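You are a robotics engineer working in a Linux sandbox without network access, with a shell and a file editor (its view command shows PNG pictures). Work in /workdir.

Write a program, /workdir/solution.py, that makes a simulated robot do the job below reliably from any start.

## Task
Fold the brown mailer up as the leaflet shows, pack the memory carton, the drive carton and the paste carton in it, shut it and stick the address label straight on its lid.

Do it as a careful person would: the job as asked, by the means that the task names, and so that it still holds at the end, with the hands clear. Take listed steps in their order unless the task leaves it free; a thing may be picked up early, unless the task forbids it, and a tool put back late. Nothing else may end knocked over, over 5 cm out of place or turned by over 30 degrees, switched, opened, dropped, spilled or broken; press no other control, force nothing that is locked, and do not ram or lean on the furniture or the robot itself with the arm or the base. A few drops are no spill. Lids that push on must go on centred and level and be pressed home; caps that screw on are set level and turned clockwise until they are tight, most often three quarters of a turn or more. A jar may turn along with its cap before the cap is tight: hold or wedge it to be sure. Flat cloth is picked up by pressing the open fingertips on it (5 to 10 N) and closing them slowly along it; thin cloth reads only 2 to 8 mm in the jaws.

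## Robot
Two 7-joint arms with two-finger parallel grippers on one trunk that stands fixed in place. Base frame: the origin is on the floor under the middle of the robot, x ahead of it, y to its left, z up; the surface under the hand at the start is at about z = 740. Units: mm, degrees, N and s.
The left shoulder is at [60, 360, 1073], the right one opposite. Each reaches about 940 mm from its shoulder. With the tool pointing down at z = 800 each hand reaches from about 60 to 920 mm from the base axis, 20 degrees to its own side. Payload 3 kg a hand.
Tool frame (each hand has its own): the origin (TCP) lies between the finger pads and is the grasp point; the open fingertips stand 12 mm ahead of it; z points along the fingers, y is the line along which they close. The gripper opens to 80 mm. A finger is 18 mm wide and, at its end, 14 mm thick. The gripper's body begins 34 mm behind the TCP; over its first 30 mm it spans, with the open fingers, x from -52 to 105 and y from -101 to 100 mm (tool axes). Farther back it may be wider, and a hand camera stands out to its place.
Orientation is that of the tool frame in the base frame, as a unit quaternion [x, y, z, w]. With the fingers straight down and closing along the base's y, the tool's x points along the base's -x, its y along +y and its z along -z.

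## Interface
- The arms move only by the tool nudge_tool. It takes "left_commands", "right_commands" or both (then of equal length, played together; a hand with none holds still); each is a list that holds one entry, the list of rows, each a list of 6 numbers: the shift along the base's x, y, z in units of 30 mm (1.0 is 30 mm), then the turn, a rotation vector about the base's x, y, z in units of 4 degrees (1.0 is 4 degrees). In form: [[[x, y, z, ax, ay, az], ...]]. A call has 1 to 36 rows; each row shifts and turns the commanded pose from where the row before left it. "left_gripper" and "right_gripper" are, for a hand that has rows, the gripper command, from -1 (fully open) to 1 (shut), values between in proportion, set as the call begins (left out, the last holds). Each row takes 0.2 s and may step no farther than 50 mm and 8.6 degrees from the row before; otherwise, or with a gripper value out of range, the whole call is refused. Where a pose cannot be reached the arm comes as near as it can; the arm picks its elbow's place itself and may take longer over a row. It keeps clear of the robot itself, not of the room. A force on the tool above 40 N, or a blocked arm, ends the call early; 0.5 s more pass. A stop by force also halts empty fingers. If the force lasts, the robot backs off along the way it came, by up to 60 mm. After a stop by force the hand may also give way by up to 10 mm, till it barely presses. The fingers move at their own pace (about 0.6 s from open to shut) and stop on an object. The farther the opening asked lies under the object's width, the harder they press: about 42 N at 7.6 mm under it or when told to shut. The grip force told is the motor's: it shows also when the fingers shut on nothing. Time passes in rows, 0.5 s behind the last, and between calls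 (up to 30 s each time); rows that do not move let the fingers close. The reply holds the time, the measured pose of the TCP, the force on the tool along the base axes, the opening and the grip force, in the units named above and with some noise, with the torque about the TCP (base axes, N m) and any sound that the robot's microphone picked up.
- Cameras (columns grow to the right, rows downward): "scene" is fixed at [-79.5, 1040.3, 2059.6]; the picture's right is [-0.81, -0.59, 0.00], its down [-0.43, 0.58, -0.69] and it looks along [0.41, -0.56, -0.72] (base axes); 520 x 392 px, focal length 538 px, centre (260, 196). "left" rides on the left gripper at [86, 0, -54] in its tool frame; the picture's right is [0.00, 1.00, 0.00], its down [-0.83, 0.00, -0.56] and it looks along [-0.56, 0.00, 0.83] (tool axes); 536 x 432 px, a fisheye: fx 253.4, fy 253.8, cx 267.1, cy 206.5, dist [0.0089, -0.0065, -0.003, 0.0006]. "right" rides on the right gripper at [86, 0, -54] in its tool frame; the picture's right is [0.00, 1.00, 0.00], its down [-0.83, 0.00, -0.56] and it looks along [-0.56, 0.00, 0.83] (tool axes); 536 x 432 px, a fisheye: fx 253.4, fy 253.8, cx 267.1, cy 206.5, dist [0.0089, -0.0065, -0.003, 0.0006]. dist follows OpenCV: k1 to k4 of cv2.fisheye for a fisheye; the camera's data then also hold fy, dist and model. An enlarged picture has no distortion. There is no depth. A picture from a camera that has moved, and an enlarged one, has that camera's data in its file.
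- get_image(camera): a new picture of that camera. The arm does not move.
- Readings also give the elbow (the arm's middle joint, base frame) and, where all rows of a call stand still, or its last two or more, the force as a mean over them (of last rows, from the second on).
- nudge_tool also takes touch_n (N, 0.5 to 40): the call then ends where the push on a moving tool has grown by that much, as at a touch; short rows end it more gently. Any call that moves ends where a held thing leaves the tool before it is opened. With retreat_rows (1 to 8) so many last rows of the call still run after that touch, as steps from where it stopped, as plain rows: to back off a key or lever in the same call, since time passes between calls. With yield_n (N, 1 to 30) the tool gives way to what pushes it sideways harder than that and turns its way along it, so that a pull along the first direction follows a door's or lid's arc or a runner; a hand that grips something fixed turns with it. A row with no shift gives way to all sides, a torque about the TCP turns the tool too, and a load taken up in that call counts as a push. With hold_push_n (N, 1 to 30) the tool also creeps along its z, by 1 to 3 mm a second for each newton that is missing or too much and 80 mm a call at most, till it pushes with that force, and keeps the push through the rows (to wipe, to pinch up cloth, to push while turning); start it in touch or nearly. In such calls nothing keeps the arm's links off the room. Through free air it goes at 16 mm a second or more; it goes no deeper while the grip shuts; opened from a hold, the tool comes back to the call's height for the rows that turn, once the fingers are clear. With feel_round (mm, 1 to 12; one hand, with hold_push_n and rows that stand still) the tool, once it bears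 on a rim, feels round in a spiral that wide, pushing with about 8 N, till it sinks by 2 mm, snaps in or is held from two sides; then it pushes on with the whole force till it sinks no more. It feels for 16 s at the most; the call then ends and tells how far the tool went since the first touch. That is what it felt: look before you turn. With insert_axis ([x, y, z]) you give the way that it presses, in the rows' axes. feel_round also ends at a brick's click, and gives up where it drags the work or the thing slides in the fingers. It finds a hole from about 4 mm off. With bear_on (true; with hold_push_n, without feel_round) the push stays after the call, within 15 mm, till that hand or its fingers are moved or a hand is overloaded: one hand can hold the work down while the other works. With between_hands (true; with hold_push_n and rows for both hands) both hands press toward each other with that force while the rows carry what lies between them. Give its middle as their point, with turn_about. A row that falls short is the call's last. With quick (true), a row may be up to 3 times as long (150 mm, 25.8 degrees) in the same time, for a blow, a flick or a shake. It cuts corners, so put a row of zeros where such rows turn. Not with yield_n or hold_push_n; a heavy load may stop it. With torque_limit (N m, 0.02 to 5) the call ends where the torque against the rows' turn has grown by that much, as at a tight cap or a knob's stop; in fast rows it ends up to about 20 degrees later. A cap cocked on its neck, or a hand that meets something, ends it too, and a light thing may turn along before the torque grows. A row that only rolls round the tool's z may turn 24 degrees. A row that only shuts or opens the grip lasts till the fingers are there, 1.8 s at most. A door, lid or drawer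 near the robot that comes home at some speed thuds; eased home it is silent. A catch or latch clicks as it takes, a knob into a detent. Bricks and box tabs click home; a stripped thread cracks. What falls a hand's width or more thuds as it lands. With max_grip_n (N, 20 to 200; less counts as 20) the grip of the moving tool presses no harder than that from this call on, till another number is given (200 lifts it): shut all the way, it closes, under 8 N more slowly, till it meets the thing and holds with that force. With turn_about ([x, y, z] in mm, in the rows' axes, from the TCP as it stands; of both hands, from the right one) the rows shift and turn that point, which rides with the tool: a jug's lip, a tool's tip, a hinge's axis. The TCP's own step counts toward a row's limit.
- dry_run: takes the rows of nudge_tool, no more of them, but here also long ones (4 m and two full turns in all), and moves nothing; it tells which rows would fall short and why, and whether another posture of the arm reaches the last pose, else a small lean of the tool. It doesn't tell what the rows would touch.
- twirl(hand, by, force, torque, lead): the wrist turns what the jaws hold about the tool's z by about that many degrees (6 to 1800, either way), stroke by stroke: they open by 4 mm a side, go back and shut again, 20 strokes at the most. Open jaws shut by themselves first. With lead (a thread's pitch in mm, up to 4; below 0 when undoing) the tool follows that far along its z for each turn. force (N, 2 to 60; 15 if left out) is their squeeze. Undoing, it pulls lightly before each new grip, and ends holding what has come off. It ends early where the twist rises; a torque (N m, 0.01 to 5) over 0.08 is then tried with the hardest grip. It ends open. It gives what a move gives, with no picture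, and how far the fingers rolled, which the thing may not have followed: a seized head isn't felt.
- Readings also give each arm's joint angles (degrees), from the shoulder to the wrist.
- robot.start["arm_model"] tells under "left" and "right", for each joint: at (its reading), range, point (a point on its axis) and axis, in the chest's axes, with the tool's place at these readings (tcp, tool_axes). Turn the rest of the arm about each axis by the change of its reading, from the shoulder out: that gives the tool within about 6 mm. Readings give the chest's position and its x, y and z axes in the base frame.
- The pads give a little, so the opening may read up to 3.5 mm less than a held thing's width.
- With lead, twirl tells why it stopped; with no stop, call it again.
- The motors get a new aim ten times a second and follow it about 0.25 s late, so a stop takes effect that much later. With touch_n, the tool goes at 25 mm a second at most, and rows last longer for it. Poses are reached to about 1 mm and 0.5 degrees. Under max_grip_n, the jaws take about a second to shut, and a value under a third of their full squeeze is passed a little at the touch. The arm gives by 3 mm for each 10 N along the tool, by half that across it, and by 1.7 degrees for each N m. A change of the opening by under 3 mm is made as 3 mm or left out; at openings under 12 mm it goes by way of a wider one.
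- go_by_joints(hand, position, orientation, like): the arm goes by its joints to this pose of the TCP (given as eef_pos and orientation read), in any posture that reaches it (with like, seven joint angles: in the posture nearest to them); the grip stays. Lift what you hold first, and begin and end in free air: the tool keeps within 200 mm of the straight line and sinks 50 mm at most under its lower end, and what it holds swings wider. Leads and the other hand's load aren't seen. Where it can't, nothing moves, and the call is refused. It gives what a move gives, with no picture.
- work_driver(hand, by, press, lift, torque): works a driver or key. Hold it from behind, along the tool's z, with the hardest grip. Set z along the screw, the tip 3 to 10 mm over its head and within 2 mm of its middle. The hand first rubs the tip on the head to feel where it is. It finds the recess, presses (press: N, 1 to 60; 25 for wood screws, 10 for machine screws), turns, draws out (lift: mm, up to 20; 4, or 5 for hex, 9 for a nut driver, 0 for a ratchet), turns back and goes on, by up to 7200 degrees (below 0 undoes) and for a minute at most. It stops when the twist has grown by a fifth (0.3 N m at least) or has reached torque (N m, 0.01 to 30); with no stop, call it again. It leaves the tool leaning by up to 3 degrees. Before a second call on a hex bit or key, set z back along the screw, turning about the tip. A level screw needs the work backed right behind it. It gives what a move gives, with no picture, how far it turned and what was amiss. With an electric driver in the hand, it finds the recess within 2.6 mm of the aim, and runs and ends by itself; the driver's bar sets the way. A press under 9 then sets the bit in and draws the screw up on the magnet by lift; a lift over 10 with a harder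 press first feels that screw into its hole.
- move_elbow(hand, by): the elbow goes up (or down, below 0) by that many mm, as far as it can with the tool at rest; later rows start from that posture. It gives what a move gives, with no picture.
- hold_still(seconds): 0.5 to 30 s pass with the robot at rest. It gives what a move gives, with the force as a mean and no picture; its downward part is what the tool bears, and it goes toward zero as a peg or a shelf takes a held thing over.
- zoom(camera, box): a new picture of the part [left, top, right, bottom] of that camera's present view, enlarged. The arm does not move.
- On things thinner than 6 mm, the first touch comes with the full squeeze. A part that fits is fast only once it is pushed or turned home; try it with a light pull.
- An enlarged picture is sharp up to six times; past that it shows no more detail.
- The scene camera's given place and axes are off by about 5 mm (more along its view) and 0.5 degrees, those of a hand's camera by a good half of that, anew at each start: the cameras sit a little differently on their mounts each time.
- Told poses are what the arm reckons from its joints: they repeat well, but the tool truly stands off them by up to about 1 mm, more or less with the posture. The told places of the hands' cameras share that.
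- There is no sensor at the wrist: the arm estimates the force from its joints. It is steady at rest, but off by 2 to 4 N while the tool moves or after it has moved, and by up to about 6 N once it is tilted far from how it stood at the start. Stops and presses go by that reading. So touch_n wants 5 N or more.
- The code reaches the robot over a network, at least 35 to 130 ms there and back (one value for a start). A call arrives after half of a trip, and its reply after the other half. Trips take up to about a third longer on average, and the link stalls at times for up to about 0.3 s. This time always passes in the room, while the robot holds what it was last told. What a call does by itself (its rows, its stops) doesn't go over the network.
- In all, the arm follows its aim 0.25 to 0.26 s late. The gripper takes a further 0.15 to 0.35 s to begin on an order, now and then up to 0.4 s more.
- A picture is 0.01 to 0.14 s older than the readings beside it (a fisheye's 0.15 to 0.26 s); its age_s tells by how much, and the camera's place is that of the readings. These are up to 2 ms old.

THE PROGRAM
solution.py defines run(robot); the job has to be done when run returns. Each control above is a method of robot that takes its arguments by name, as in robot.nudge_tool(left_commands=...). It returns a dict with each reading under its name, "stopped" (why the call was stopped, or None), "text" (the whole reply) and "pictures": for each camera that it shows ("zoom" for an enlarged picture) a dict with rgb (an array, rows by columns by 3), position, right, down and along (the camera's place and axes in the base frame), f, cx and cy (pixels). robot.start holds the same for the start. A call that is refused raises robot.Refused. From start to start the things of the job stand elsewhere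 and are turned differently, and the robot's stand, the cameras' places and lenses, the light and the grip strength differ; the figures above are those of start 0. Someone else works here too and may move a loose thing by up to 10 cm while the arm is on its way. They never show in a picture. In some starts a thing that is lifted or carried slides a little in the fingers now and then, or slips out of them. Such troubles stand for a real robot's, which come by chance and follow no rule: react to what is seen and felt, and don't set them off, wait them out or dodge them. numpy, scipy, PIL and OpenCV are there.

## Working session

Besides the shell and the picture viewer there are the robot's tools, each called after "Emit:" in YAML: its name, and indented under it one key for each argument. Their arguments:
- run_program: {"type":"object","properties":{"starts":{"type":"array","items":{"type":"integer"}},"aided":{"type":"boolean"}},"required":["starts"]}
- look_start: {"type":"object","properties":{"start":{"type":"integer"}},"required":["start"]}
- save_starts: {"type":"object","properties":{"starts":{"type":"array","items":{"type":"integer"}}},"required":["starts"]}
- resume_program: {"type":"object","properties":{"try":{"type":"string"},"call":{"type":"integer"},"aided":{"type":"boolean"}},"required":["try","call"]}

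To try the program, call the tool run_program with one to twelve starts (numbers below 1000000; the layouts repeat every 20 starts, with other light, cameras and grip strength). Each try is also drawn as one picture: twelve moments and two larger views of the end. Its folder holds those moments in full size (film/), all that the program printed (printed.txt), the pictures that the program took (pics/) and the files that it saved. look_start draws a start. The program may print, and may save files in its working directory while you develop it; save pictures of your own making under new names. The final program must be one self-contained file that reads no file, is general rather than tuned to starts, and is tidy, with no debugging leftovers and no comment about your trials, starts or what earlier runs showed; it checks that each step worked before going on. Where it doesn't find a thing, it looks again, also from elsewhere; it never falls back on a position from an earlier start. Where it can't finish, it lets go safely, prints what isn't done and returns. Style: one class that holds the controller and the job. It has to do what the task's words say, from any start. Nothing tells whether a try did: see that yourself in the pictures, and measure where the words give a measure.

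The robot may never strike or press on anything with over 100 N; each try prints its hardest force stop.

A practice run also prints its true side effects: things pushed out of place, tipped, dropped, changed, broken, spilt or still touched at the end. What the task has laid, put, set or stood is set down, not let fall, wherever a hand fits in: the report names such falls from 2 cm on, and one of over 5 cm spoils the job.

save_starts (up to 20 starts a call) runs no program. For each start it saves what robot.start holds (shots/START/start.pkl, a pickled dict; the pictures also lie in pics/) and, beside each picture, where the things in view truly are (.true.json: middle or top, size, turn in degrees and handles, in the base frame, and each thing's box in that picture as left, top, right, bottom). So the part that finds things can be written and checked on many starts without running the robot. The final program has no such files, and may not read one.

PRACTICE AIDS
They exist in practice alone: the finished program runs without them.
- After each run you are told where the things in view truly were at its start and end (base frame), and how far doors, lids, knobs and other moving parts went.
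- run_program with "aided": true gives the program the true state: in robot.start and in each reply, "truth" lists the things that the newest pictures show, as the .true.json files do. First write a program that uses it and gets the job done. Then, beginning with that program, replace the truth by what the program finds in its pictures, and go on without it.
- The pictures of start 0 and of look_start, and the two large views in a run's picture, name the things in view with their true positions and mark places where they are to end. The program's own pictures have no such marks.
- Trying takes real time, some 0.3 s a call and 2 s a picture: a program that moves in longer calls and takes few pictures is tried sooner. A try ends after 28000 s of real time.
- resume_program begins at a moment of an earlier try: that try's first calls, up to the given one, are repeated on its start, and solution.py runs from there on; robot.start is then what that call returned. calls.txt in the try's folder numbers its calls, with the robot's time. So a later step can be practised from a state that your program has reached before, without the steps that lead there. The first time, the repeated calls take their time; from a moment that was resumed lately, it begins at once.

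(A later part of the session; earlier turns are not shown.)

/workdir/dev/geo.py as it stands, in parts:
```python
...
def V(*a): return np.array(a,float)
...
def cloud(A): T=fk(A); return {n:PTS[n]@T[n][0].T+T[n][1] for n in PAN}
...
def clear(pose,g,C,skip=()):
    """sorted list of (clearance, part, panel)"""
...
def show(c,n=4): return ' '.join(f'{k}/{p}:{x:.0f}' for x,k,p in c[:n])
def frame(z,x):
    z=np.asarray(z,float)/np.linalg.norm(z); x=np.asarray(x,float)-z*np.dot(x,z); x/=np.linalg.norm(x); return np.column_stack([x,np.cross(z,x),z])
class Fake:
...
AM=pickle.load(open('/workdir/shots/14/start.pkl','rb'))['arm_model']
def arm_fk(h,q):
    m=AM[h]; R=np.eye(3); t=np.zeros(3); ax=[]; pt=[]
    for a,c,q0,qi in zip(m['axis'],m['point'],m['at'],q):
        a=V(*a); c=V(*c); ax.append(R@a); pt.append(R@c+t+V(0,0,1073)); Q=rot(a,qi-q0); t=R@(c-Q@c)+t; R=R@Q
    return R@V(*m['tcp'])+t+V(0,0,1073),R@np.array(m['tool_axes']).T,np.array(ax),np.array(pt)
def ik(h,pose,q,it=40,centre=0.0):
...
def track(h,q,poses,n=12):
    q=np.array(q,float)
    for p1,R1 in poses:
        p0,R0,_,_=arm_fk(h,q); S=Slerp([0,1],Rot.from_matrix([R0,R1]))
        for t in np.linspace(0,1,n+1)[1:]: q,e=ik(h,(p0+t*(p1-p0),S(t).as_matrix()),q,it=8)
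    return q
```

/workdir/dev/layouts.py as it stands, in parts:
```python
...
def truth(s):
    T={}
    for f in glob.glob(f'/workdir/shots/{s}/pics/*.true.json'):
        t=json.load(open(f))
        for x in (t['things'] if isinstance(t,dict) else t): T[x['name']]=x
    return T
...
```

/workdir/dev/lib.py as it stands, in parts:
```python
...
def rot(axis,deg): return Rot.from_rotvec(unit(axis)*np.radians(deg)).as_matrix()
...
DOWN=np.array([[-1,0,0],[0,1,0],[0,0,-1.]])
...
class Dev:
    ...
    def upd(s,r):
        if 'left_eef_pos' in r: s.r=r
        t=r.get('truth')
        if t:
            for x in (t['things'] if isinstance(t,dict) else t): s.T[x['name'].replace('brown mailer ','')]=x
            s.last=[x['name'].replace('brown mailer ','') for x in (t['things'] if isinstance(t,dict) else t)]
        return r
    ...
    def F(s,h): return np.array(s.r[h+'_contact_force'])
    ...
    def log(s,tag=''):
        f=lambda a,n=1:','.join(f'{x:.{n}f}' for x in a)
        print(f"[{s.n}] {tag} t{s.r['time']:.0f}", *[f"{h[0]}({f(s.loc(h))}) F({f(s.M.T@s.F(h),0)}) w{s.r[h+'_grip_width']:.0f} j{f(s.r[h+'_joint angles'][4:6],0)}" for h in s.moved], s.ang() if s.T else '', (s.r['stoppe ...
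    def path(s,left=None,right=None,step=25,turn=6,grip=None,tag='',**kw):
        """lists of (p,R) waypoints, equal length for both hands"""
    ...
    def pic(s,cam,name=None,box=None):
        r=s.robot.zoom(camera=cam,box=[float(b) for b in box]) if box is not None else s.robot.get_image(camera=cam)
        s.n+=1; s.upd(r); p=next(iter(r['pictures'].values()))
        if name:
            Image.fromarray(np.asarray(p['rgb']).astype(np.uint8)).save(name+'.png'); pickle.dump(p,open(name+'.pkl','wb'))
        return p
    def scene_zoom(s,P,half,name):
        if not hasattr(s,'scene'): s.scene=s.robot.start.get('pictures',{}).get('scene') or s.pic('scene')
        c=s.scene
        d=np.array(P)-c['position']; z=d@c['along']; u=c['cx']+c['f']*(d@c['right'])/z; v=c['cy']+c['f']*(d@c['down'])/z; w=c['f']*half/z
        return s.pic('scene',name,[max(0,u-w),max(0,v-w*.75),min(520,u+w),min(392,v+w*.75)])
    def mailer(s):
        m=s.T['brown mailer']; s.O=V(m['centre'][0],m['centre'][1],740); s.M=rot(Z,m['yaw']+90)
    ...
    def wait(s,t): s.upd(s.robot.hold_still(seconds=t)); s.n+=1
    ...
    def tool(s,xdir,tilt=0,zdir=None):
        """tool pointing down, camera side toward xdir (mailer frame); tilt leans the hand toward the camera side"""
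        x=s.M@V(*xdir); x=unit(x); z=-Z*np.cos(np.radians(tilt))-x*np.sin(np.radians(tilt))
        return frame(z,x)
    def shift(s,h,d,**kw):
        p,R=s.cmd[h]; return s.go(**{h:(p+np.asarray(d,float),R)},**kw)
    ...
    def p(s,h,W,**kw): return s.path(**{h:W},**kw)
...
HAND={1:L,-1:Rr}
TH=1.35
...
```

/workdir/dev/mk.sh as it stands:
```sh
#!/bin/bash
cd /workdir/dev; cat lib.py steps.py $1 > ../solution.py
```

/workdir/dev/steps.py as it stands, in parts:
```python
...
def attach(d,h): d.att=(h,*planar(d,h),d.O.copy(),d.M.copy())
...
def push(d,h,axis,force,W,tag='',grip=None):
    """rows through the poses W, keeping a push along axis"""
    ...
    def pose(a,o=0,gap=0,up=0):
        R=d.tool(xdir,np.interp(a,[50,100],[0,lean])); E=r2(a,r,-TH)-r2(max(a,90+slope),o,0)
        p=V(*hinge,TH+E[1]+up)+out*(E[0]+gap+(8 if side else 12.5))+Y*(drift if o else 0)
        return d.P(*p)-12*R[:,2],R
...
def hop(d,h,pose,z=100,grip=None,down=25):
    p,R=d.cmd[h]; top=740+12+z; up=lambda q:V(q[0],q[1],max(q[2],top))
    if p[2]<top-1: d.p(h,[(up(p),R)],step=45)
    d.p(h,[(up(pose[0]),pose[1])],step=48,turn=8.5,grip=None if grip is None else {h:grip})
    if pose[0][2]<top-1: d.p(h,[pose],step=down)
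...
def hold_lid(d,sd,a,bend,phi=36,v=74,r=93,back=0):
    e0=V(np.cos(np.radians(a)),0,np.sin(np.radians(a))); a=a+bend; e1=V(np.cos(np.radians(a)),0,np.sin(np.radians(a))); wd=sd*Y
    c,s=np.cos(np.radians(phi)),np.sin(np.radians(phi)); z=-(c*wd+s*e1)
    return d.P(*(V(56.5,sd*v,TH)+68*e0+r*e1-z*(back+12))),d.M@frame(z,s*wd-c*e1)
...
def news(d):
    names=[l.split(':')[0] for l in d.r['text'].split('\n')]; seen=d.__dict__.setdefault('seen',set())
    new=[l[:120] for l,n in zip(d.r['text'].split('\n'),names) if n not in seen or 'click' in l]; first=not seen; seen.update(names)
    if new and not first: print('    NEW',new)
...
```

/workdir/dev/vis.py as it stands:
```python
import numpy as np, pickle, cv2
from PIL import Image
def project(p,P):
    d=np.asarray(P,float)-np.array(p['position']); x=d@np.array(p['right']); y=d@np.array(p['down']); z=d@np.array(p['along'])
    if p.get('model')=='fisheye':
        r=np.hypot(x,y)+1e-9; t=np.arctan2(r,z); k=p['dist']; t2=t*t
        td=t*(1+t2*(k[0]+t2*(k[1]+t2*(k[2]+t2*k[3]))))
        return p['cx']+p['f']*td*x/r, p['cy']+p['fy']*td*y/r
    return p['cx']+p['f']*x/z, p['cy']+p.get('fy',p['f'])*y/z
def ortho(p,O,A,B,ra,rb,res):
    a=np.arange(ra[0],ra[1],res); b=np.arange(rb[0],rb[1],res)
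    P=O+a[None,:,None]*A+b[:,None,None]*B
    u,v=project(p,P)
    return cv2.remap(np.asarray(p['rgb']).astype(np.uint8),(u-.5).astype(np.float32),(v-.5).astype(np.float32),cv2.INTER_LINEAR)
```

```bash
cd /workdir; cat > /tmp/iks.py <<'E'
import sys,pickle; sys.path.insert(0,'/workdir/dev')
import numpy as np, geo
from geo import *
from layouts import truth
rng=np.random.default_rng(0); lim=np.array(AM['left']['range'])
def sols(h,pose,n=14):
    out=[]
    for k in range(n):
        q=np.array([rng.uniform(-60,60),rng.uniform(-10,60),rng.uniform(-60,60),rng.uniform(100,160),rng.uniform(-160,160),rng.uniform(0,90),rng.uniform(-180,90)])
        q,e=ik(h,pose,q,it=40,centre=.05); q,e=ik(h,pose,q,it=10)
        m=np.minimum(q-lim[:,0],lim[:,1]-q).min()
        if e<1: out.append((m,q,arm_fk(h,q)[3][3]))
    return sorted(out,key=lambda x:-x[0])
if __name__=='__main__':
  for s in (5,3,8,11,19,0):
    T=truth(s); l=T['address label']; a=np.radians(l['yaw']+90); f=V(np.cos(a),np.sin(a),0); side=np.cross(Z,f); p=V(*l['centre'])-f*42
    if s==0: p=V(440,57,812); f=X; side=Y
    for t in (40,55):
      for sg in (1,-1):
        th=np.radians(t); z=f*np.cos(th)-Z*np.sin(th); R=frame(z,sg*side)
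        for m,q,e in sols('left',(p,R))[:2]: print(s,t,sg,round(m),q.round(),e.round())
E
time python /tmp/iks.py
```

```text
5 40 1 11 [ -51.   15.   51.  159. -153.   44.   69.] [ 194.  422. 1364.]
5 40 1 11 [ -39.   13.   41.  159. -153.   42.   73.] [ 195.  400. 1368.]
5 40 -1 11 [ -74.   30.   68.  161. -153.   51. -126.] [ 183.  515. 1333.]
5 40 -1 10 [ -21.   10.   24.  158. -154.   40. -102.] [ 195.  375. 1370.]
5 55 1 22 [ -43.   14.   40.  152. -142.   22.   58.] [ 196.  415. 1365.]
5 55 1 21 [ -42.   14.   39.  152. -143.   22.   59.] [ 196.  414. 1365.]
5 55 -1 14 [ 88.  41. -63. 150. 150.  17.  -5.] [ 141.  126. 1286.]
5 55 -1 12 [  13.   11.  -12.  149. -152.   16. -102.] [ 201.  345. 1367.]
3 40 1 20 [-83.  26.  63. 154. 134.  24.  81.] [ 155.  520. 1342.]
3 40 1 15 [  4.  10. -16. 159. 130.  43. 104.] [ 192.  375. 1371.]
3 40 -1 20 [  95.  -28. -116.  154.  135.   23. -101.] [ 151.  531. 1336.]
3 40 -1 18 [-64.  15.  48. 156. 131.  33. -87.] [ 174.  457. 1363.]
3 55 1 25 [-67.  20.  57. 149. 137.   9.  91.] [ 183.  473. 1354.]
3 55 1 22 [  76.  -58. -118.  152. -128.   17.  -50.] [  58.  657. 1208.]
3 55 -1 22 [-40.  11.  34. 152. 127.  17. -71.] [ 189.  408. 1369.]
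3 55 -1 22 [-36.  11.  29. 152. 127.  18. -70.] [ 189.  403. 1370.]
8 40 1 13 [ -49.   23.   59.  157. -151.   46.   60.] [ 220.  437. 1347.]
8 40 1 12 [ -44.   20.   55.  156. -152.   45.   64.] [ 218.  418. 1353.]
8 40 -1 12 [ -35.   17.   47.  156. -152.   43. -112.] [ 214.  394. 1359.]
8 40 -1 11 [ -19.   14.   33.  155. -153.   40. -107.] [ 209.  364. 1364.]
8 55 1 23 [ 102.   49.  -64.  148.  141.   20. -171.] [  76.   88. 1253.]
8 55 1 22 [ -57.   27.   62.  152. -134.   32.   38.] [ 218.  471. 1336.]
8 55 -1 24 [ -43.   20.   50.  150. -137.   25. -132.] [ 217.  420. 1353.]
8 55 -1 23 [ -56.   27.   61.  151. -135.   31. -141.] [ 218.  467. 1338.]
11 40 1 18 [ -70.   68.   57.  115. -146.    5.  -21.] [ 230.  628. 1151.]
11 40 1 9 [-24.  31.  22. 122. 127.  21. 110.] [ 282.  424. 1304.]
11 40 -1 38 [ -7.  29.   5. 124. 126.  28. -63.] [ 283.  380. 1310.]
11 40 -1 38 [-15.  30.  13. 123. 126.  25. -66.] [ 283.  401. 1308.]
11 55 1 26 [-46.  44.  31. 118. -99.  -7. -45.] [ 280.  524. 1251.]
11 55 1 21 [-41.  45.  47. 109. 128. -12.  98.] [ 298.  488. 1256.]
11 55 -1 52 [ 13.  30. -11. 122. 103.  19. -32.] [ 284.  324. 1308.]
11 55 -1 52 [ 19.  30. -17. 122. 104.  22. -31.] [ 283.  309. 1306.]
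19 40 1 41 [   6.   37.    2.  110. -123.   24.   52.] [ 314.  331. 1276.]
19 40 1 41 [   4.   37.    5.  110. -123.   25.   51.] [ 315.  338. 1276.]
19 40 -1 41 [  20.   38.  -13.  108. -123.   18. -121.] [ 309.  290. 1272.]
19 40 -1 40 [   3.   37.    5.  110. -124.   26. -129.] [ 315.  340. 1276.]
19 55 1 51 [ -6.  38.  11. 109. -92.  18.  16.] [ 319.  370. 1272.]
19 55 1 51 [ -6.  38.  11. 109. -92.  18.  16.] [ 319.  370. 1272.]
19 55 -1 45 [ -11.   39.   17.  109.  -95.   20. -164.] [ 320.  385. 1270.]
19 55 -1 43 [  10.   38.   -6.  109.  -85.   10. -164.] [ 316.  326. 1273.]
0 40 1 32 [  46.   19.   -1.  142. -120.   38.   69.] [ 188.  230. 1344.]
0 40 1 32 [  41.   19.    4.  142. -120.   39.   68.] [ 195.  237. 1344.]
0 40 -1 33 [  65.   21.  -20.  141. -119.   33. -108.] [ 163.  204. 1341.]
0 40 -1 33 [  54.   20.   -9.  141. -119.   36. -110.] [ 178.  219. 1343.]
0 55 1 35 [  42.   19.   -4.  139. -107.   21.   52.] [ 198.  243. 1345.]
0 55 1 34 [  17.   20.   21.  140. -108.   28.   48.] [ 224.  279. 1343.]
0 55 -1 36 [  49.   19.  -11.  138. -107.   19. -127.] [ 192.  234. 1344.]
0 55 -1 36 [  48.   19.  -10.  138. -107.   19. -127.] [ 192.  235. 1344.]
real	0m7.636s
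user	0m7.706s
sys	0m0.116s
```

```bash
cd /workdir; python - <<'E'
import sys; sys.path.insert(0,'/workdir/dev')
from geo import *
for h,y in (('left',200),('right',-200),('right',75),('left',75)):
  for a in (90,135,180,225,270):
    q=track(h,[5.8,-7.8,6.1,127.4,0.9,60.4,11.4],[(V(500,y,900),frame(-Z,-X)),(V(500,y,800),frame(-Z,rot(Z,a)@X))])
    print(h,y,a,q)
E
cat >> dev/steps.py <<'E'
def lay(R,g,side,point,normal):
    """pose whose fingertip (side +-1, or 0 for both when shut) bears on the plane through point"""
    x,y,z=R.T; c=point+normal*(9*abs(x@normal)+(7 if side else 14)*abs(y@normal))
    return c-12*z-side*(g/2+7)*y,R
def pack(d,name,v,lean=0):
    c=d.T[name]; a=np.radians(c['yaw']); x=V(np.cos(a),np.sin(a),0); w=c['size'][1]; top=c['size'][2]
    if x@V(-1,.4,0)<0: x=-x
    R=frame(-Z,x)@rot(Y,-5); A=V(*c['centre'][:2],740+top-8)-12*R[:,2]
    hop(d,Rr,(A+Z*30,R),110,w+24); d.p(Rr,[(A,R)],step=12); f0=d.F(Rr)
    d.p(Rr,[(A,R)]*3,grip={Rr:0},max_grip_n=20,tag='gripped')
    Q=d.tool((-1,0,0))@rot(Y,-5); Q=rot(d.M@X,lean)@Q; B=d.P(-1,v,27.5)-12*Q[:,2]
    hop(d,Rr,(d.P(-15,v,130),Q),115); d.wait(.6); d.log('above')
    d.p(Rr,[(B+Z*55,Q),(B+Z*10,Q)],step=20); d.p(Rr,[(B,Q)],step=5,tag='down')
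    d.p(Rr,[(B,Q)]*2,grip={Rr:w+5},max_grip_n=200,tag='open'); d.p(Rr,[(B+Z*55,Q),(d.P(-15,v,130),Q)],step=30)
    d.pic(Rr,name[:3]); c=d.T[name]; print(name,d.M.T@(V(*c['centre'])-d.O),c['yaw'],c['tilt'])
def wing_pose(d,sd,w,dist=38,r=66,gap=0):
    t=np.radians(15); R=d.M@frame(V(0,-sd*np.cos(t),-np.sin(t)),-Z); w=np.radians(w)
    m=V(np.cos(w),sd*np.sin(w),0); wd=V(-np.sin(w),sd*np.cos(w),0)
    return lay(R,0,0,d.P(*(V(56.5,sd*87,69.35+r)+wd*dist+m*(TH+gap))),d.M@m)
def fold_wing(d,sd,top=156):
    W=HAND[sd]
    d.p(W,[wing_pose(d,sd,0,90,gap=12)],step=40,turn=8.5,grip={W:0},tag='beside')
    d.p(W,[wing_pose(d,sd,0,gap=12)]+[wing_pose(d,sd,w) for w in range(0,91,15)],step=20,tag='w90')
    d.p(W,[wing_pose(d,sd,w) for w in np.linspace(90,top,6)[1:]],step=12,tag='top'); d.wait(2)
    d.p(W,[wing_pose(d,sd,w) for w in (140,120,100,85)]+[wing_pose(d,sd,85,gap=50)],step=25,tag='rest')
def lid_axes(a):
    a=np.radians(a); return V(-np.cos(a),0,np.sin(a)),V(np.sin(a),0,np.cos(a))
def ridge(a): return V(56.5,0,69.35)+109.5*lid_axes(a)[0]
def fork_R(d,lean): return rot(d.M@Y,-lean)@d.tool((0,-1,0))
def tuck_pose(d,tau,lean,g,s=42,gap=0,v=0):
    t,m=lid_axes(90-tau); R=fork_R(d,lean); side=np.sign(R[:,1]@d.M@-X)
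    return lay(R,g,side,d.P(*(ridge(90)+s*t+(TH+gap)*m+Y*v)),d.M@m)
def fork(d,a,tau,s,b,v=0):
    e,n=lid_axes(a); t,m=lid_axes(a-tau); A=ridge(a)+s*t+TH*m; B=ridge(a)-b*e+TH*n
    lean=np.degrees(np.arctan2((B-A)[2],(B-A)[0])); R=fork_R(d,lean)
    return (d.P(*((A+B)/2+Y*v))-12*R[:,2],R),np.linalg.norm(A-B),lean
E
python - <<'E'
import sys; sys.path.insert(0,'/workdir/dev')
from geo import *
import geo
exec(open('/workdir/dev/lib.py').read()); exec(open('/workdir/dev/steps.py').read())
d=Fake()
base=dict(FW=90,BW=90,LFE=90,RFE=90,LBE=90,RBE=90,LOW=90,ROW=90,LWT=90,RWT=90,LIW=90,RIW=90)
for w in (0,45,90,120,140,156):
    C=cloud({**base,'RLW':w}); print('wing',w,show(clear(wing_pose(d,-1,w),0,C),6))
for a,tau,s,b in ((90,100,36,58),(90,100,40,65),(90,95,40,68),(90,110,36,62),(60,110,36,62),(33,110,36,62),(30,112,36,62),(24,110,36,62),(33,112,38,55)):
    P,g,lean=fork(d,a,tau,s,b); C=cloud({**base,'RLW':92,'LLW':92,'L':90-a,'T':tau}); tip=ridge(a)+62.5*lid_axes(a-tau)[0]
    print((a,tau,s,b),'g',round(g),'lean',round(lean),'tip',tip,show(clear(P,g,C),6))
for tau,lean in ((0,0),(30,0),(50,5),(70,15),(85,25),(100,30)):
    C=cloud({**base,'RLW':92,'T':tau}); print('tuck',tau,show(clear(tuck_pose(d,tau,lean,70),70,C),5))
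for tau in (90,100,110):
  for v,r in ((74,93),(78,86),(76,84)):
    C=cloud({**base,'T':tau}); print(tau,v,r,show(clear(hold_lid(d,1,90,0,v=v,r=r),2.7,C,skip=[(f,n) for f in('f+','f-') for n in('L','LLW')]),3))
for v,w,lean in ((38,46,0),(44,46,6),(-41,40,0),(-47,40,-6),(-3,28,0)):
    Q=rot(X,lean)@d.tool((-1,0,0))@rot(Y,-5); print(v,show(clear((V(-1,v,27.5)-12*Q[:,2],Q),w+5,cloud(base)),5))
E
```

```text
left 200 90 [  0.8  20.   16.3 142.2 -16.8  19.4 -57.9]
left 200 135 [  6.1  19.5  11.9 142.4 -12.2  18.9 -16.2]
left 200 180 [ 11.2  19.1   7.5 142.6  -7.6  18.6  25.5]
left 200 225 [ 16.4  19.    3.1 142.6  -3.1  18.5  67.3]
left 200 270 [ 21.5  18.9  -1.3 142.7   1.3  18.4 109. ]
right -200 90 [ 21.5  18.9  -1.3 142.6   1.3  18.5 109. ]
right -200 135 [ 16.4  19.    3.1 142.6  -3.1  18.5  67.3]
right -200 180 [ 11.2  19.1   7.5 142.6  -7.6  18.6  25.5]
right -200 225 [  6.1  19.4  11.9 142.4 -12.2  18.9 -16.2]
right -200 270 [  0.8  19.9  16.3 142.2 -16.8  19.4 -57.8]
right 75 90 [ 62.4  37.3 -17.8 110.6  18.9  35.  119. ]
right 75 135 [ 36.7  35.8   7.9 111.   -8.4  33.7  95.2]
right 75 180 [ 29.6  36.8  15.2 110.7 -16.1  34.5  55.2]
right 75 225 [ 22.5  38.3  22.4 110.3 -23.7  35.9  15.1]
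right 75 270 [ 15.8  40.5  29.5 109.7 -31.4  38.  -25.3]
left 75 90 [  6.4  27.4  23.9 130.7 -25.   26.1 -39.4]
left 75 135 [ 13.   26.1  17.8 131.2 -18.6  25.    1.1]
left 75 180 [ 19.7  25.3  11.9 131.5 -12.4  24.2  41.7]
left 75 225 [ 26.3  24.8   6.  131.7  -6.2  23.8  82.3]
left 75 270 [ 36.8  24.7  -3.4 131.7   3.6  23.7 119. ]
wing 0 f+/RLW:-6 f-/RLW:14 body/RLW:19 block/RLW:33 f+/L:34 f-/L:37
wing 45 f+/RLW:2 f-/RLW:10 f-/L:32 body/RLW:34 f+/L:36 block/RLW:45
wing 90 f+/RLW:1 f-/RLW:1 f-/L:23 f+/L:37 body/L:40 body/RLW:40
wing 120 f-/RLW:1 f+/RLW:8 f-/L:19 body/L:26 body/RLW:27 body/T:31
wing 140 f-/RLW:1 f+/RLW:11 f-/L:13 body/L:16 body/RLW:16 body/T:21
wing 156 f-/RLW:1 f-/L:5 body/L:8 body/RLW:8 f+/RLW:13 body/T:13
(90, 100, 36, 58) g 65 lean -55 tip [ -5.1   0.  168. ] f-/L:0 f+/T:1 body/L:13 body/T:13 f+/L:15 cam/T:15
(90, 100, 40, 65) g 72 lean -55 tip [ -5.1   0.  168. ] f-/L:0 f+/T:1 body/L:9 body/T:9 cam/T:12 cam/L:12
(90, 95, 40, 68) g 78 lean -58 tip [ -5.8   0.  173.4] f+/T:1 f-/L:2 body/L:10 body/T:10 cam/L:14 cam/T:14
(90, 110, 36, 62) g 62 lean -55 tip [ -2.2   0.  157.5] f+/T:1 f-/L:1 f+/L:9 body/T:10 body/L:10 cam/L:15
(60, 110, 36, 62) g 62 lean -25 tip [-38.4   0.  116.3] f+/T:1 f-/L:1 f+/L:9 body/T:10 body/L:10 cam/T:15
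(33, 110, 36, 62) g 62 lean 2 tip [-49.4   0.   68.1] f+/T:1 f-/L:1 f+/L:9 body/L:10 body/T:10 cam/L:15
(30, 112, 36, 62) g 61 lean 5 tip [-47.    0.   62.2] f+/T:1 f-/L:1 f+/L:8 body/L:10 body/T:10 cam/L:15
(24, 110, 36, 62) g 62 lean 11 tip [-47.9   0.   51.5] f+/T:1 f-/L:1 f+/FW:4 f+/L:9 body/L:10 body/T:10
(33, 112, 38, 55) g 56 lean 8 tip [-47.3   0.   67.6] f+/T:-0 f-/L:1 body/L:9 body/T:9 cam/L:12 cam/T:12
tuck 0 f+/T:-5 body/T:24 f+/L:41 block/T:45 cam/T:47
tuck 30 f+/T:0 body/T:31 f+/L:39 block/T:56 cam/T:57
tuck 50 f+/T:1 body/T:35 f+/L:37 cam/T:60 block/T:60
tuck 70 f+/T:1 f+/L:36 body/T:37 f-/T:52 f-/L:52
tuck 85 f+/T:1 f+/L:36 body/T:39 f-/T:49 f-/L:49
tuck 100 f+/T:1 f+/L:35 body/T:41 f-/L:41 f-/T:41
90 74 93 f-/T:-2 f+/T:-0 body/LLW:7
90 78 86 body/LLW:2 f-/T:6 f+/T:6
90 76 84 body/LLW:-1 f-/T:6 f+/T:6
100 74 93 f-/T:-4 f+/T:-0 body/LLW:7
100 78 86 body/LLW:2 f-/T:3 f+/T:6
100 76 84 body/LLW:-1 f-/T:3 f+/T:6
110 74 93 f-/T:-6 f+/T:-0 body/LLW:7
110 78 86 f-/T:1 body/LLW:2 f+/T:6
110 76 84 body/LLW:-1 f-/T:0 f+/T:6
38 body/LIW:0 body/LWT:0 body/LOW:0 f+/LWT:1 f+/LIW:1
44 f+/LWT:1 f+/LIW:1 body/LIW:5 body/LWT:5 body/LOW:6
-41 body/RIW:0 body/RWT:0 body/ROW:0 f-/RWT:1 f-/RIW:1
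-47 f-/RWT:1 f-/RIW:1 body/RIW:5 body/RWT:5 body/ROW:6
-3 body/RIW:0 body/RWT:0 body/LIW:0 body/LWT:0 body/ROW:1
```

```bash
cd /workdir; python - <<'E'
s=open('dev/steps.py').read()
s=s[:s.index('def fork_R(')]
s+='''def fork_R(d,lean): return rot(d.M@Y,lean)@d.tool((0,1,0))
def tuck_pose(d,tau,lean,g,s=50,gap=0,v=0):
    t,m=lid_axes(90-tau); R=fork_R(d,lean); side=np.sign(R[:,1]@d.M@-X)
    return lay(R,g,side,d.P(*(ridge(90)+s*t+(TH+gap)*m+Y*v)),d.M@m)
def fork(d,a,h,g,lean=47,v=0):
    """jaws astride the ridge of lid and tuck, which is h deep in them; the rear fingertip lies on the lid"""
    e,n=lid_axes(a); R=fork_R(d,lean+a-90); front=R[:,1]*np.sign(R[:,1]@d.M@-X)
    return d.P(*(ridge(a)-h/np.cos(np.radians(lean))*e+TH*n+Y*v))+front*g/2-12*R[:,2],R
def take_corner(d):
    C=lambda back=0:hold_lid(d,-1,90,0,v=77,r=89,back=back)
    hop(d,Rr,C(70),150,50); d.p(Rr,[C()],step=20); d.p(Rr,[C()]*3,grip={Rr:0},tag='corner')
    push(d,Rr,-Z,9,[d.cmd[Rr]]*8,'seated'); attach(d,Rr)
def take_fork(d):
    hop(d,L,tuck_pose(d,0,20,72,gap=15),270,72)
    d.p(L,[tuck_pose(d,t,np.interp(t,[0,80],[20,47]),72) for t in (0,15,30,45,60,72,82,92)],step=18,tag='tuck')
    d.p(L,[fork(d,90,38,72)],step=8,tag='forked')
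    d.p(Rr,[d.cmd[Rr]]*3,grip={Rr:30}); d.cmd[Rr]=d.pose(Rr); d.shift(Rr,-d.cmd[Rr][1][:,2]*75,step=25,tag='off')
    d.p(L,[fork(d,90,44,72)],step=4,tag='deep'); push(d,L,-Z,10,[d.cmd[L]]*8,'palm')
def close_lid(d):
    d.cmd[L]=d.pose(L); d.p(L,[fork(d,90,43,67)]*2,grip={L:67},tag='eased')
    for seg in ((82,74,66),(58,50,42),(36,31,27)):
        d.p(L,[fork(d,a,43,67) for a in seg],step=10,turn=4,tag=f'a{seg[-1]}'); news(d)
    d.pic(L,'entry'); d.pic(Rr,'entryR')
    d.p(L,[fork(d,27,43,80)]*2,grip={L:80},tag='wide')
    def down(a):
        e,n=lid_axes(a); R=fork_R(d,np.interp(a,[5,27],[0,-16])); return d.P(*(ridge(a)-63*e+TH*n))+40*R[:,1]*np.sign(R[:,1]@d.M@-X)-12*R[:,2],R
    d.p(L,[down(a) for a in (22,16,10,5,2)],step=4,tag='down'); news(d)
    d.shift(L,Z*40,tag='lifted'); d.wait(2); d.log()
    R=d.tool((0,1,0)); d.p(L,[(d.P(-36,0,110),R)],grip={L:0}); d.p(L,[(d.P(-36,0,88),R)],step=8)
    push(d,L,-Z,15,[d.cmd[L]]*8,'press'); news(d); d.cmd[L]=d.pose(L); d.shift(L,Z*80,tag='shut'); d.wait(5); d.log()
'''
s=s.replace("if x@V(-1,.4,0)<0: x=-x","if x@V(-1,-.6,0)<0: x=-x")
open('dev/steps.py','w').write(s)
E
cat > dev/e32.py <<'E'
def label_pose(d,fwd,up,pitch,sg=-1):
    l=d.lab; a=np.radians(l['yaw']+90); f=V(np.cos(a),np.sin(a),0); t=np.radians(pitch); z=f*np.cos(t)-Z*np.sin(t)
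    return V(*l['centre'])+f*(fwd-42.5)+Z*up-12*z,frame(z,sg*np.cross(Z,f))
def label_test(d):
    d.lab=l=d.T['address label']; c=V(*l['centre'])
    d.p(L,[(c+V(60,0,150),DOWN)],step=45); d.pic(L,'top'); d.pic(L,'topz',[168,60,368,260])
    p,R=label_pose(d,-60,70,42); j5=125 if l['yaw']+90<0 else -125
    d.upd(d.robot.go_by_joints(hand=L,position=list(p),orientation=list(Rot.from_matrix(R).as_quat()),like=[0,25,0,135,j5,30,-70 if j5>0 else -110])); d.n+=1; d.cmd[L]=d.pose(L); d.moved=(L,); d.log('flip'); print(d.r['left_joint angles'])
    d.p(L,[label_pose(d,-25,0,42)],grip={L:36},step=15,tag='before'); d.pic(L,'before'); d.scene_zoom(c,110,'sb')
    d.p(L,[label_pose(d,14,0,42)],step=8,tag='in'); d.pic(L,'in')
    d.p(L,[d.cmd[L]]*5,grip={L:0},tag='grip'); d.pic(L,'grip'); print(d.T['address label'])
    d.p(L,[label_pose(d,14,12,42)],step=4,tag='up12'); d.pic(L,'up12'); print(d.T['address label'])
    d.p(L,[label_pose(d,24,35,42)],step=4,tag='up35'); d.pic(L,'up35'); print(d.T['address label']); d.scene_zoom(c,110,'s35')
    d.p(L,[label_pose(d,34,65,42)],step=5,tag='up65'); d.pic(L,'up65'); print(d.T['address label'])
    d.p(L,[label_pose(d,20,110,42)],step=8,tag='up110'); d.pic(L,'up110'); print(d.T['address label']); d.scene_zoom(c+Z*80,110,'s110')
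def run(robot):
    d=Dev(robot)
    if robot.start['time']<1: return label_test(d)
    d.O=V(484,73,740); d.M=np.eye(3); d.wait(.5); news(d)
    for n,c,s,y in (('memory carton',(384,-212),(85,46,16),17),('drive carton',(577,-258),(98,40,16),14),('paste carton',(723,-181),(90,28,17),47)): d.T[n]=dict(centre=[*c,748],size=s,yaw=y)
    d.p(L,[(d.P(40,260,230),d.tool((0,1,0),45))],step=40,turn=8)
    pack(d,'memory carton',43,6); pack(d,'drive carton',-46,-6); pack(d,'paste carton',-3)
    print('CALL',d.n); d.mailer(); take_corner(d); fold_wing(d,1); print('CALL',d.n); take_fork(d); d.pic('scene','fork'); fold_wing(d,-1); print('CALL',d.n); close_lid(d); d.pic(L,'end')
E
python - <<'E'
import sys; sys.path.insert(0,'/workdir/dev')
from geo import *
exec(open('/workdir/dev/lib.py').read()); exec(open('/workdir/dev/steps.py').read())
d=Fake()
base=dict(FW=90,BW=90,LFE=90,RFE=90,LBE=90,RBE=90,LOW=90,ROW=90,LWT=90,RWT=90,LIW=90,RIW=90)
for a,tau,h,g in ((90,95,38,72),(90,105,44,72),(90,110,43,67),(60,110,43,67),(33,110,43,67),(27,110,43,67),(27,103,43,80)):
    P=fork(d,a,h,g); C=cloud({**base,'RLW':92,'LLW':92,'L':90-a,'T':tau}); tip=ridge(a)+62.5*lid_axes(a-tau)[0]
    print((a,tau,h,g),P[0],'tip',tip,show(clear(P,g,C),6))
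for tau in (0,15,30,45,60,72,82,92):
    P=tuck_pose(d,tau,np.interp(tau,[0,80],[20,47]),72); C=cloud({**base,'LLW':92,'T':tau}); print('tuck',tau,P[0],show(clear(P,72,C),5))
E
dev/mk.sh e32.py
```

```text
(90, 95, 38, 72) [ 42.1   0.  157.6] tip [ -5.8   0.  173.4] f+/L:1 f-/T:1 body/L:8 body/T:8 cam/L:10 cam/T:10
(90, 105, 44, 72) [ 42.1   0.  148.8] tip [ -3.9   0.  162.7] f+/L:0 f-/T:1 body/L:2 body/T:2 cam/L:4 cam/T:4
(90, 110, 43, 67) [ 43.8   0.  148.5] tip [ -2.2   0.  157.5] f+/L:1 f-/T:1 body/T:3 body/L:3 cam/L:5 cam/T:5
(60, 110, 43, 67) [  5.9   0.  131.5] tip [-38.4   0.  116.3] f+/L:1 f-/T:1 body/T:3 body/L:3 cam/T:5 cam/L:5
(33, 110, 43, 67) [-16.8   0.  101.8] tip [-49.4   0.   68.1] f+/L:1 f-/T:1 body/L:3 body/T:3 cam/L:5 cam/T:5
(27, 110, 43, 67) [-19.8   0.   93.9] tip [-48.7   0.   57. ] f-/FW:-1 f+/L:1 f-/T:1 body/L:3 body/T:3 cam/L:5
(27, 103, 43, 80) [-26.    0.   92.2] tip [-56.2   0.   58.4] f+/L:1 body/L:3 body/T:3 f-/FW:3 cam/T:5 cam/L:5
tuck 0 [108.9   0.  225.4] f-/T:0 body/T:36 f-/L:48 block/T:57 cam/T:58
tuck 15 [ 94.1   0.  221.5] f-/T:1 body/T:39 f-/L:46 block/T:61 cam/T:61
tuck 30 [ 78.9   0.  213.4] f-/T:2 body/T:43 f-/L:43 f+/T:47 f+/L:47
tuck 45 [ 65.   0. 201.] f-/T:1 f+/L:30 f+/T:31 f-/L:42 body/T:45
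tuck 60 [ 55.1   0.  187.5] f-/T:0 f+/L:17 f+/T:28 body/T:38 body/L:38
tuck 72 [ 49.5   0.  177.1] f-/T:0 f+/L:9 body/L:26 body/T:26 cam/L:28
tuck 82 [ 45.9   0.  168.2] f-/T:0 f+/L:4 body/L:18 body/T:18 cam/L:20
tuck 92 [ 44.4   0.  160.5] f-/T:0 f+/L:3 body/T:11 body/L:11 cam/T:13
```

```bash
cd /workdir; sed -i 's/def tuck_pose(d,tau,lean,g,s=50,gap=0,v=0)/def tuck_pose(d,tau,lean,g,s=50,gap=0,v=14)/; s/def fork(d,a,h,g,lean=47,v=0)/def fork(d,a,h,g,lean=47,v=14)/; s/(36,31,27)/(36,32,28.5)/; s/fork(d,27,43,80)/fork(d,28.5,43,80)/; s/ridge(a)-63\*e+TH\*n))/ridge(a)-63*e+TH*n+14*Y))/' dev/steps.py; dev/mk.sh e32.py
```

```text
(no output)
```

Emit:
run_program:
  starts: [4]
  aided: true

```text
start 4: the program crashed; ended at 7 s after 4 calls; force stops 0; side effects: none; picture: runs/064_start4/film.png
truly, at the start (base frame, mm): brown mailer middle [518.0, 129.0, 741.0], turned -94.0 degrees; memory carton middle [495.0, -195.0, 748.0], turned 144.0 degrees; brown mailer inside top [522.0, 129.0, 743.0], turned -94.0 degrees; drive carton middle [592.0, -245.0, 748.0], turned -99.0 degrees; paste carton middle [736.0, -165.0, 748.0], turned -42.0 degrees; address label middle [687.0, 331.0, 815.0], turned -97.0 degrees; brown mailer left back ear middle [616.0, 242.0, 741.0], turned to 0.0 degrees (shut 90.0, open 0.0); brown mailer left outer wall middle [528.0, 261.0, 741.0], turned to -0.0 degrees (shut 90.0, open 0.0); brown mailer left wall top middle [530.0, 298.0, 741.0], turned to 0.0 degrees (shut 90.0, open 0.0); brown mailer left inner wall middle [533.0, 335.0, 741.0], turned to 0.0 degrees (shut 90.0, open 0.0); label feeder middle [727.0, 326.0, 777.0], turned -97.0 degrees; brown mailer left lid wing middle [705.0, 228.0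, 741.0], turned to 0.0 degrees (shut 90.0, open 0.0); brown mailer left front ear middle [438.0, 255.0, 741.0], turned to -0.0 degrees (shut 90.0, open 0.0); brown mailer back wall middle [608.0, 122.0, 741.0], turned to -0.0 degrees (shut 90.0, open 0.0); brown mailer lid middle [697.0, 116.0, 741.0], turned to -0.0 degrees (shut 90.0, open 0.0); brown mailer front wall middle [428.0, 136.0, 741.0], turned to 0.0 degrees (shut 90.0, open 0.0)
truly, at the end (base frame, mm): brown mailer middle [518.0, 129.0, 741.0], turned -94.0 degrees; memory carton middle [495.0, -195.0, 748.0], turned 144.0 degrees; brown mailer inside top [522.0, 129.0, 743.0], turned -94.0 degrees; drive carton middle [592.0, -245.0, 748.0], turned -99.0 degrees; paste carton middle [736.0, -165.0, 748.0], turned -42.0 degrees; address label middle [687.0, 331.0, 815.0], turned -97.0 degrees; brown mailer left inner wall middle [533.0, 335.0, 741.0], turned to 0.0 degrees (shut 90.0, open 0.0); brown mailer left wall top middle [530.0, 298.0, 741.0], turned to 0.0 degrees (shut 90.0, open 0.0); brown mailer left outer wall middle [528.0, 261.0, 741.0], turned to -0.0 degrees (shut 90.0, open 0.0); brown mailer left back ear middle [616.0, 242.0, 741.0], turned to 0.0 degrees (shut 90.0, open 0.0); label feeder middle [727.0, 326.0, 777.0], turned -97.0 degrees; brown mailer left front ear middle [438.0, 255.0, 741.0], turned to -0.0 degrees (shut 90.0, open 0.0); brown mailer left lid wing middle [705.0, 228.0, 741.0], turned to 0.0 degrees (shut 90.0, open 0.0); blue memory module middle [672.0, 505.0, 753.0], turned -90.0 degrees; red wireless card middle [729.0, 512.0, 753.0], turned -90.0 degrees; brown mailer back wall middle [608.0, 122.0, 741.0], turned to -0.0 degrees (shut 90.0, open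 0.0)
truly, parts that move: brown mailer left back ear turns from 90 (shut) to 0 (open) degrees: 0 at the start, 0 to 0 on the way, 0 at the end; brown mailer left outer wall turns from 90 (shut) to 0 (open) degrees: -0 at the start, -0 to -0 on the way, -0 at the end; brown mailer left wall top turns from 90 (shut) to 0 (open) degrees: 0 at the start, 0 to 0 on the way, 0 at the end; brown mailer left inner wall turns from 90 (shut) to 0 (open) degrees: 0 at the start, 0 to 0 on the way, 0 at the end; brown mailer left lid wing turns from 90 (shut) to 0 (open) degrees: 0 at the start, 0 to 0 on the way, 0 at the end; brown mailer left front ear turns from 90 (shut) to 0 (open) degrees: -0 at the start, -0 to -0 on the way, -0 at the end; brown mailer back wall turns from 90 (shut) to 0 (open) degrees: -0 at the start, -0 to -0 on the way, -0 at the end; brown mailer lid turns from 90 (shut) to 0 (open) degrees: -0 at the start, -0 to -0 on the way, -0 at the end
Traceback (most recent call last):
  File "solution.py", line 394, in run
    if robot.start['time']<1: return label_test(d)
                                     ~~~~~~~~~~^^^
  File "solution.py", line 384, in label_test
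    d.upd(d.robot.go_by_joints(hand=L,position=list(p),orientation=list(Rot.from_matrix(R).as_quat()),like=[0,25,0,135,j5,30,-70 if j5>0 else -110])); d.n+=1; d.cmd[L]=d.pose(L); d.moved=(L,); d.log('flip'); print(d.r['left_joint angles'])
                                                                                                                                                                                                 ~~~~~^^^^^^^^
  File "solution.py", line 33, in log
    print(f"[{s.n}] {tag} t{s.r['time']:.0f}", *[f"{h[0]}({f(s.loc(h))}) F({f(s.M.T@s.F(h),0)}) w{s.r[h+'_grip_width']:.0f} j{f(s.r[h+'_joint angles'][4:6],0)}" for h in s.moved], s.ang() if s.T else '', (s.r['stopped'] or '')[:70], s.extra()[-110:])
                                                             ~~~~~^^^
  File "solution.py", line 94, in loc
    def loc(s,h): return s.M.T@(s.pose(h)[0]-s.O)
                         ^^^
AttributeError: 'Dev' object has no attribute 'M'
```

Emit:
resume_program:
  try: "063_start11"
  call: 219
  aided: true

```text
start 11: the program ran to its end; ended at 497 s after 81 calls; force stops 8, the hardest at 56 N; side effects: parcel lid is still touched; parcel flap is still touched; picture: runs/065_start11/film.png
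truly, at the start (base frame, mm): brown mailer middle [428.0, 93.0, 741.0], turned -80.0 degrees; memory carton middle [384.0, -212.0, 748.0], turned 17.0 degrees; brown mailer inside top [431.0, 93.0, 743.0], turned -80.0 degrees; drive carton middle [577.0, -258.0, 748.0], turned 14.0 degrees; paste carton middle [723.0, -181.0, 748.0], turned 47.0 degrees; address label middle [685.0, 341.0, 815.0], turned -119.0 degrees; brown mailer left back ear middle [493.0, 227.0, 741.0], turned to 0.0 degrees (shut 90.0, open 0.0); brown mailer back wall middle [517.0, 109.0, 741.0], turned to -0.0 degrees (shut 90.0, open 0.0); brown mailer left outer wall middle [404.0, 223.0, 741.0], turned to -0.0 degrees (shut 90.0, open 0.0); brown mailer left lid wing middle [584.0, 235.0, 741.0], turned to 0.0 degrees (shut 90.0, open 0.0); brown mailer lid middle [604.0, 125.0, 741.0], turned to -0.0 degrees (shut 90.0, open 0.0); brown mailer left wall top middle [397.0, 260.0, 741.0], turned to 0.0 degrees (shut 90.0, open 0.0); brown mailer left inner wall middle [390.0, 296.0, 741.0], turned to 0.0 degrees (shut 90.0, open 0.0); brown mailer left front ear middle [318.0, 194.0, 741.0], turned to -0.0 degrees (shut 90.0, open 0.0); brown mailer front wall middle [339.0, 76.0, 741.0], turned to 0.0 degrees (shut 90.0, open 0.0); brown mailer right back ear middle [537.0, -9.0, 741.0], turned to 0.0 degrees (shut 90.0, open 0.0)
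truly, at the end (base frame, mm): brown mailer middle [336.0, 162.0, 778.0], turned -73.0 degrees; memory carton middle [339.0, 205.0, 781.0], turned 17.0 degrees; drive carton middle [488.0, -44.0, 748.0], turned 5.0 degrees; paste carton middle [471.0, 57.0, 754.0], turned 22.0 degrees; address label middle [685.0, 341.0, 815.0], turned -119.0 degrees; brown mailer lid middle [437.0, 193.0, 864.0], turned to 0.7 degrees (shut 90.0, open 0.0); brown mailer tuck flap middle [431.0, 191.0, 913.0], turned to 116.3 degrees (shut 90.0, open 0.0); brown mailer right lid wing middle [457.0, 86.0, 870.0], turned to 33.1 degrees (shut 90.0, open 0.0); brown mailer back wall middle [399.0, 181.0, 784.0], turned to 88.9 degrees (shut 90.0, open 0.0); brown mailer left lid wing middle [389.0, 271.0, 875.0], turned to 86.6 degrees (shut 90.0, open 0.0); brown mailer right wall top middle [392.0, 80.0, 840.0], turned to 93.6 degrees (shut 90.0, open 0.0); brown mailer right back ear middle [405.0, 84.0, 794.0], turned to 89.5 degrees (shut 90.0, open 0.0); brown mailer right inner wall middle [377.0, 79.0, 809.0], turned to 85.8 degrees (shut 90.0, open 0.0); brown mailer right outer wall middle [379.0, 72.0, 809.0], turned to 89.6 degrees (shut 90.0, open 0.0); brown mailer left wall top middle [336.0, 262.0, 839.0], turned to 88.6 degrees (shut 90.0, open 0.0); brown mailer front wall middle [301.0, 151.0, 833.0], turned to 89.7 degrees (shut 90.0, open 0.0)
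truly, parts that move: brown mailer left back ear turns from 90 (shut) to 0 (open) degrees: 0 at the start, 0 to 0 on the way, 0 at the end; brown mailer back wall turns from 90 (shut) to 0 (open) degrees: -0 at the start, -0 to 91.1 on the way, 88.9 at the end; brown mailer left outer wall turns from 90 (shut) to 0 (open) degrees: -0 at the start, -0 to 90.5 on the way, 89.6 at the end; brown mailer left lid wing turns from 90 (shut) to 0 (open) degrees: 0 at the start, 0 to 155.9 on the way, 86.6 at the end; brown mailer lid turns from 90 (shut) to 0 (open) degrees: -0 at the start, -3.2 to 23.7 on the way, 0.7 at the end; brown mailer left wall top turns from 90 (shut) to 0 (open) degrees: 0 at the start, 0 to 90.8 on the way, 88.6 at the end; brown mailer left inner wall turns from 90 (shut) to 0 (open) degrees: 0 at the start, 0 to 125.7 on the way, 90.8 at the end; brown mailer left front ear turns from 90 (shut) to 0 (open) degrees: -0 at the start, -0 to 90 on the way, 89.5 at the end
on the tool passed its limit a 
    NEW ['stopped in row 6 (left hand): the force on the tool passed its limit at 56 N (the readings are from after the stop); the']
  STOP 69 stopped in row 3 (left hand): the force on the tool passed its limit at 46 N (the readings are from after the stop); the commanded pose is now the measured one
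[69] a28.5 t478 l(1.3,11.4,136.3) F(-3,2,8) w66 j-33,34 BW=91 FW=90 LLW=87 LWT=89 L=23 RBE=90 RIW=85 RLW=37 ROW=90 RWT=95 TF=116 | M [463, 210, 742] -73 t0 stopped in row 3 (left hand): the force on the tool passed its limit a 
    NEW ['stopped in row 3 (left hand): the force on the tool passed its limit at 46 N (the readings are from after the stop); the']
  STOP 72 stopped in row 2 (left hand): the force on the tool passed its limit at 40 N (the readings are from after the stop); the commanded pose is now the measured one
[72] wide t479 l(-1.8,10.4,135.3) F(-4,-0,7) w80 j-35,30 BW=91 FW=90 LIW=90 LLW=87 LOW=90 LWT=89 L=23 RLW=36 ROW=90 RWT=95 TF=102 | M [464, 209, 742] -72 t0 stopped in row 2 (left hand): the force on the tool passed its limit a 
  STOP 73 stopped in row 6 (left hand): the force on the tool passed its limit at 48 N (the readings are from after the stop); the commanded pose is now the measured one
[73] down t481 l(-5.8,9.8,133.4) F(-2,1,9) w66 j-39,23 BW=91 FW=90 LIW=90 LLW=87 LOW=90 LWT=89 L=24 RLW=33 ROW=90 RWT=95 TF=108 | M [463, 208, 742] -73 t0 stopped in row 6 (left hand): the force on the tool passed its limit a 
  !! 74 left err 3.6 1.1 
[74] lifted t482 l(-5.3,9.9,169.8) F(-0,-0,-0) w65 j-35,31 BW=91 FW=90 LIW=90 LLW=87 LOW=90 LWT=89 L=11 RLW=33 ROW=90 RWT=95 TF=68 | M [451, 204, 742] -74 t0  
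[75]  t484 l(-4.9,10.2,170.0) F(-1,-0,-0) w65 j-35,31 BW=91 FW=90 LIW=90 LLW=87 LOW=90 LWT=89 L=11 RLW=33 ROW=90 RWT=95 TF=68 | M [451, 204, 742] -74 t0  
  STOP 76 stopped in row 3 (left hand): the force on the tool passed its limit at 40 N (the readings are from after the stop); the commanded pose is now the measured one
  !! 77 left err 3.5 0.9 
[78] press t490 l(-37.1,0.6,64.7) F(4,0,8) w40 j-46,25 BW=87 FW=90 LIW=91 LLW=87 LWT=89 L=19 RLW=33 ROW=90 RWT=94 TF=140 | M [299, 150, 793] -73 t66  
  !! 79 left err 2.6 1.1 
[79] shut t491 l(-38.3,1.6,142.6) F(-1,-0,-3) w40 j-23,31 BW=89 FW=90 LIW=91 LLW=87 LWT=89 RLW=33 ROW=90 RWT=94 TF=116 | M [336, 162, 778] -73 t26  
[80]  t496 l(-38.2,1.3,142.7) F(-1,-0,-3) w40 j-23,31 BW=89 FW=90 LIW=91 LLW=87 LWT=89 RLW=33 ROW=90 RWT=94 TF=116 | M [336, 162, 778] -73 t26
```

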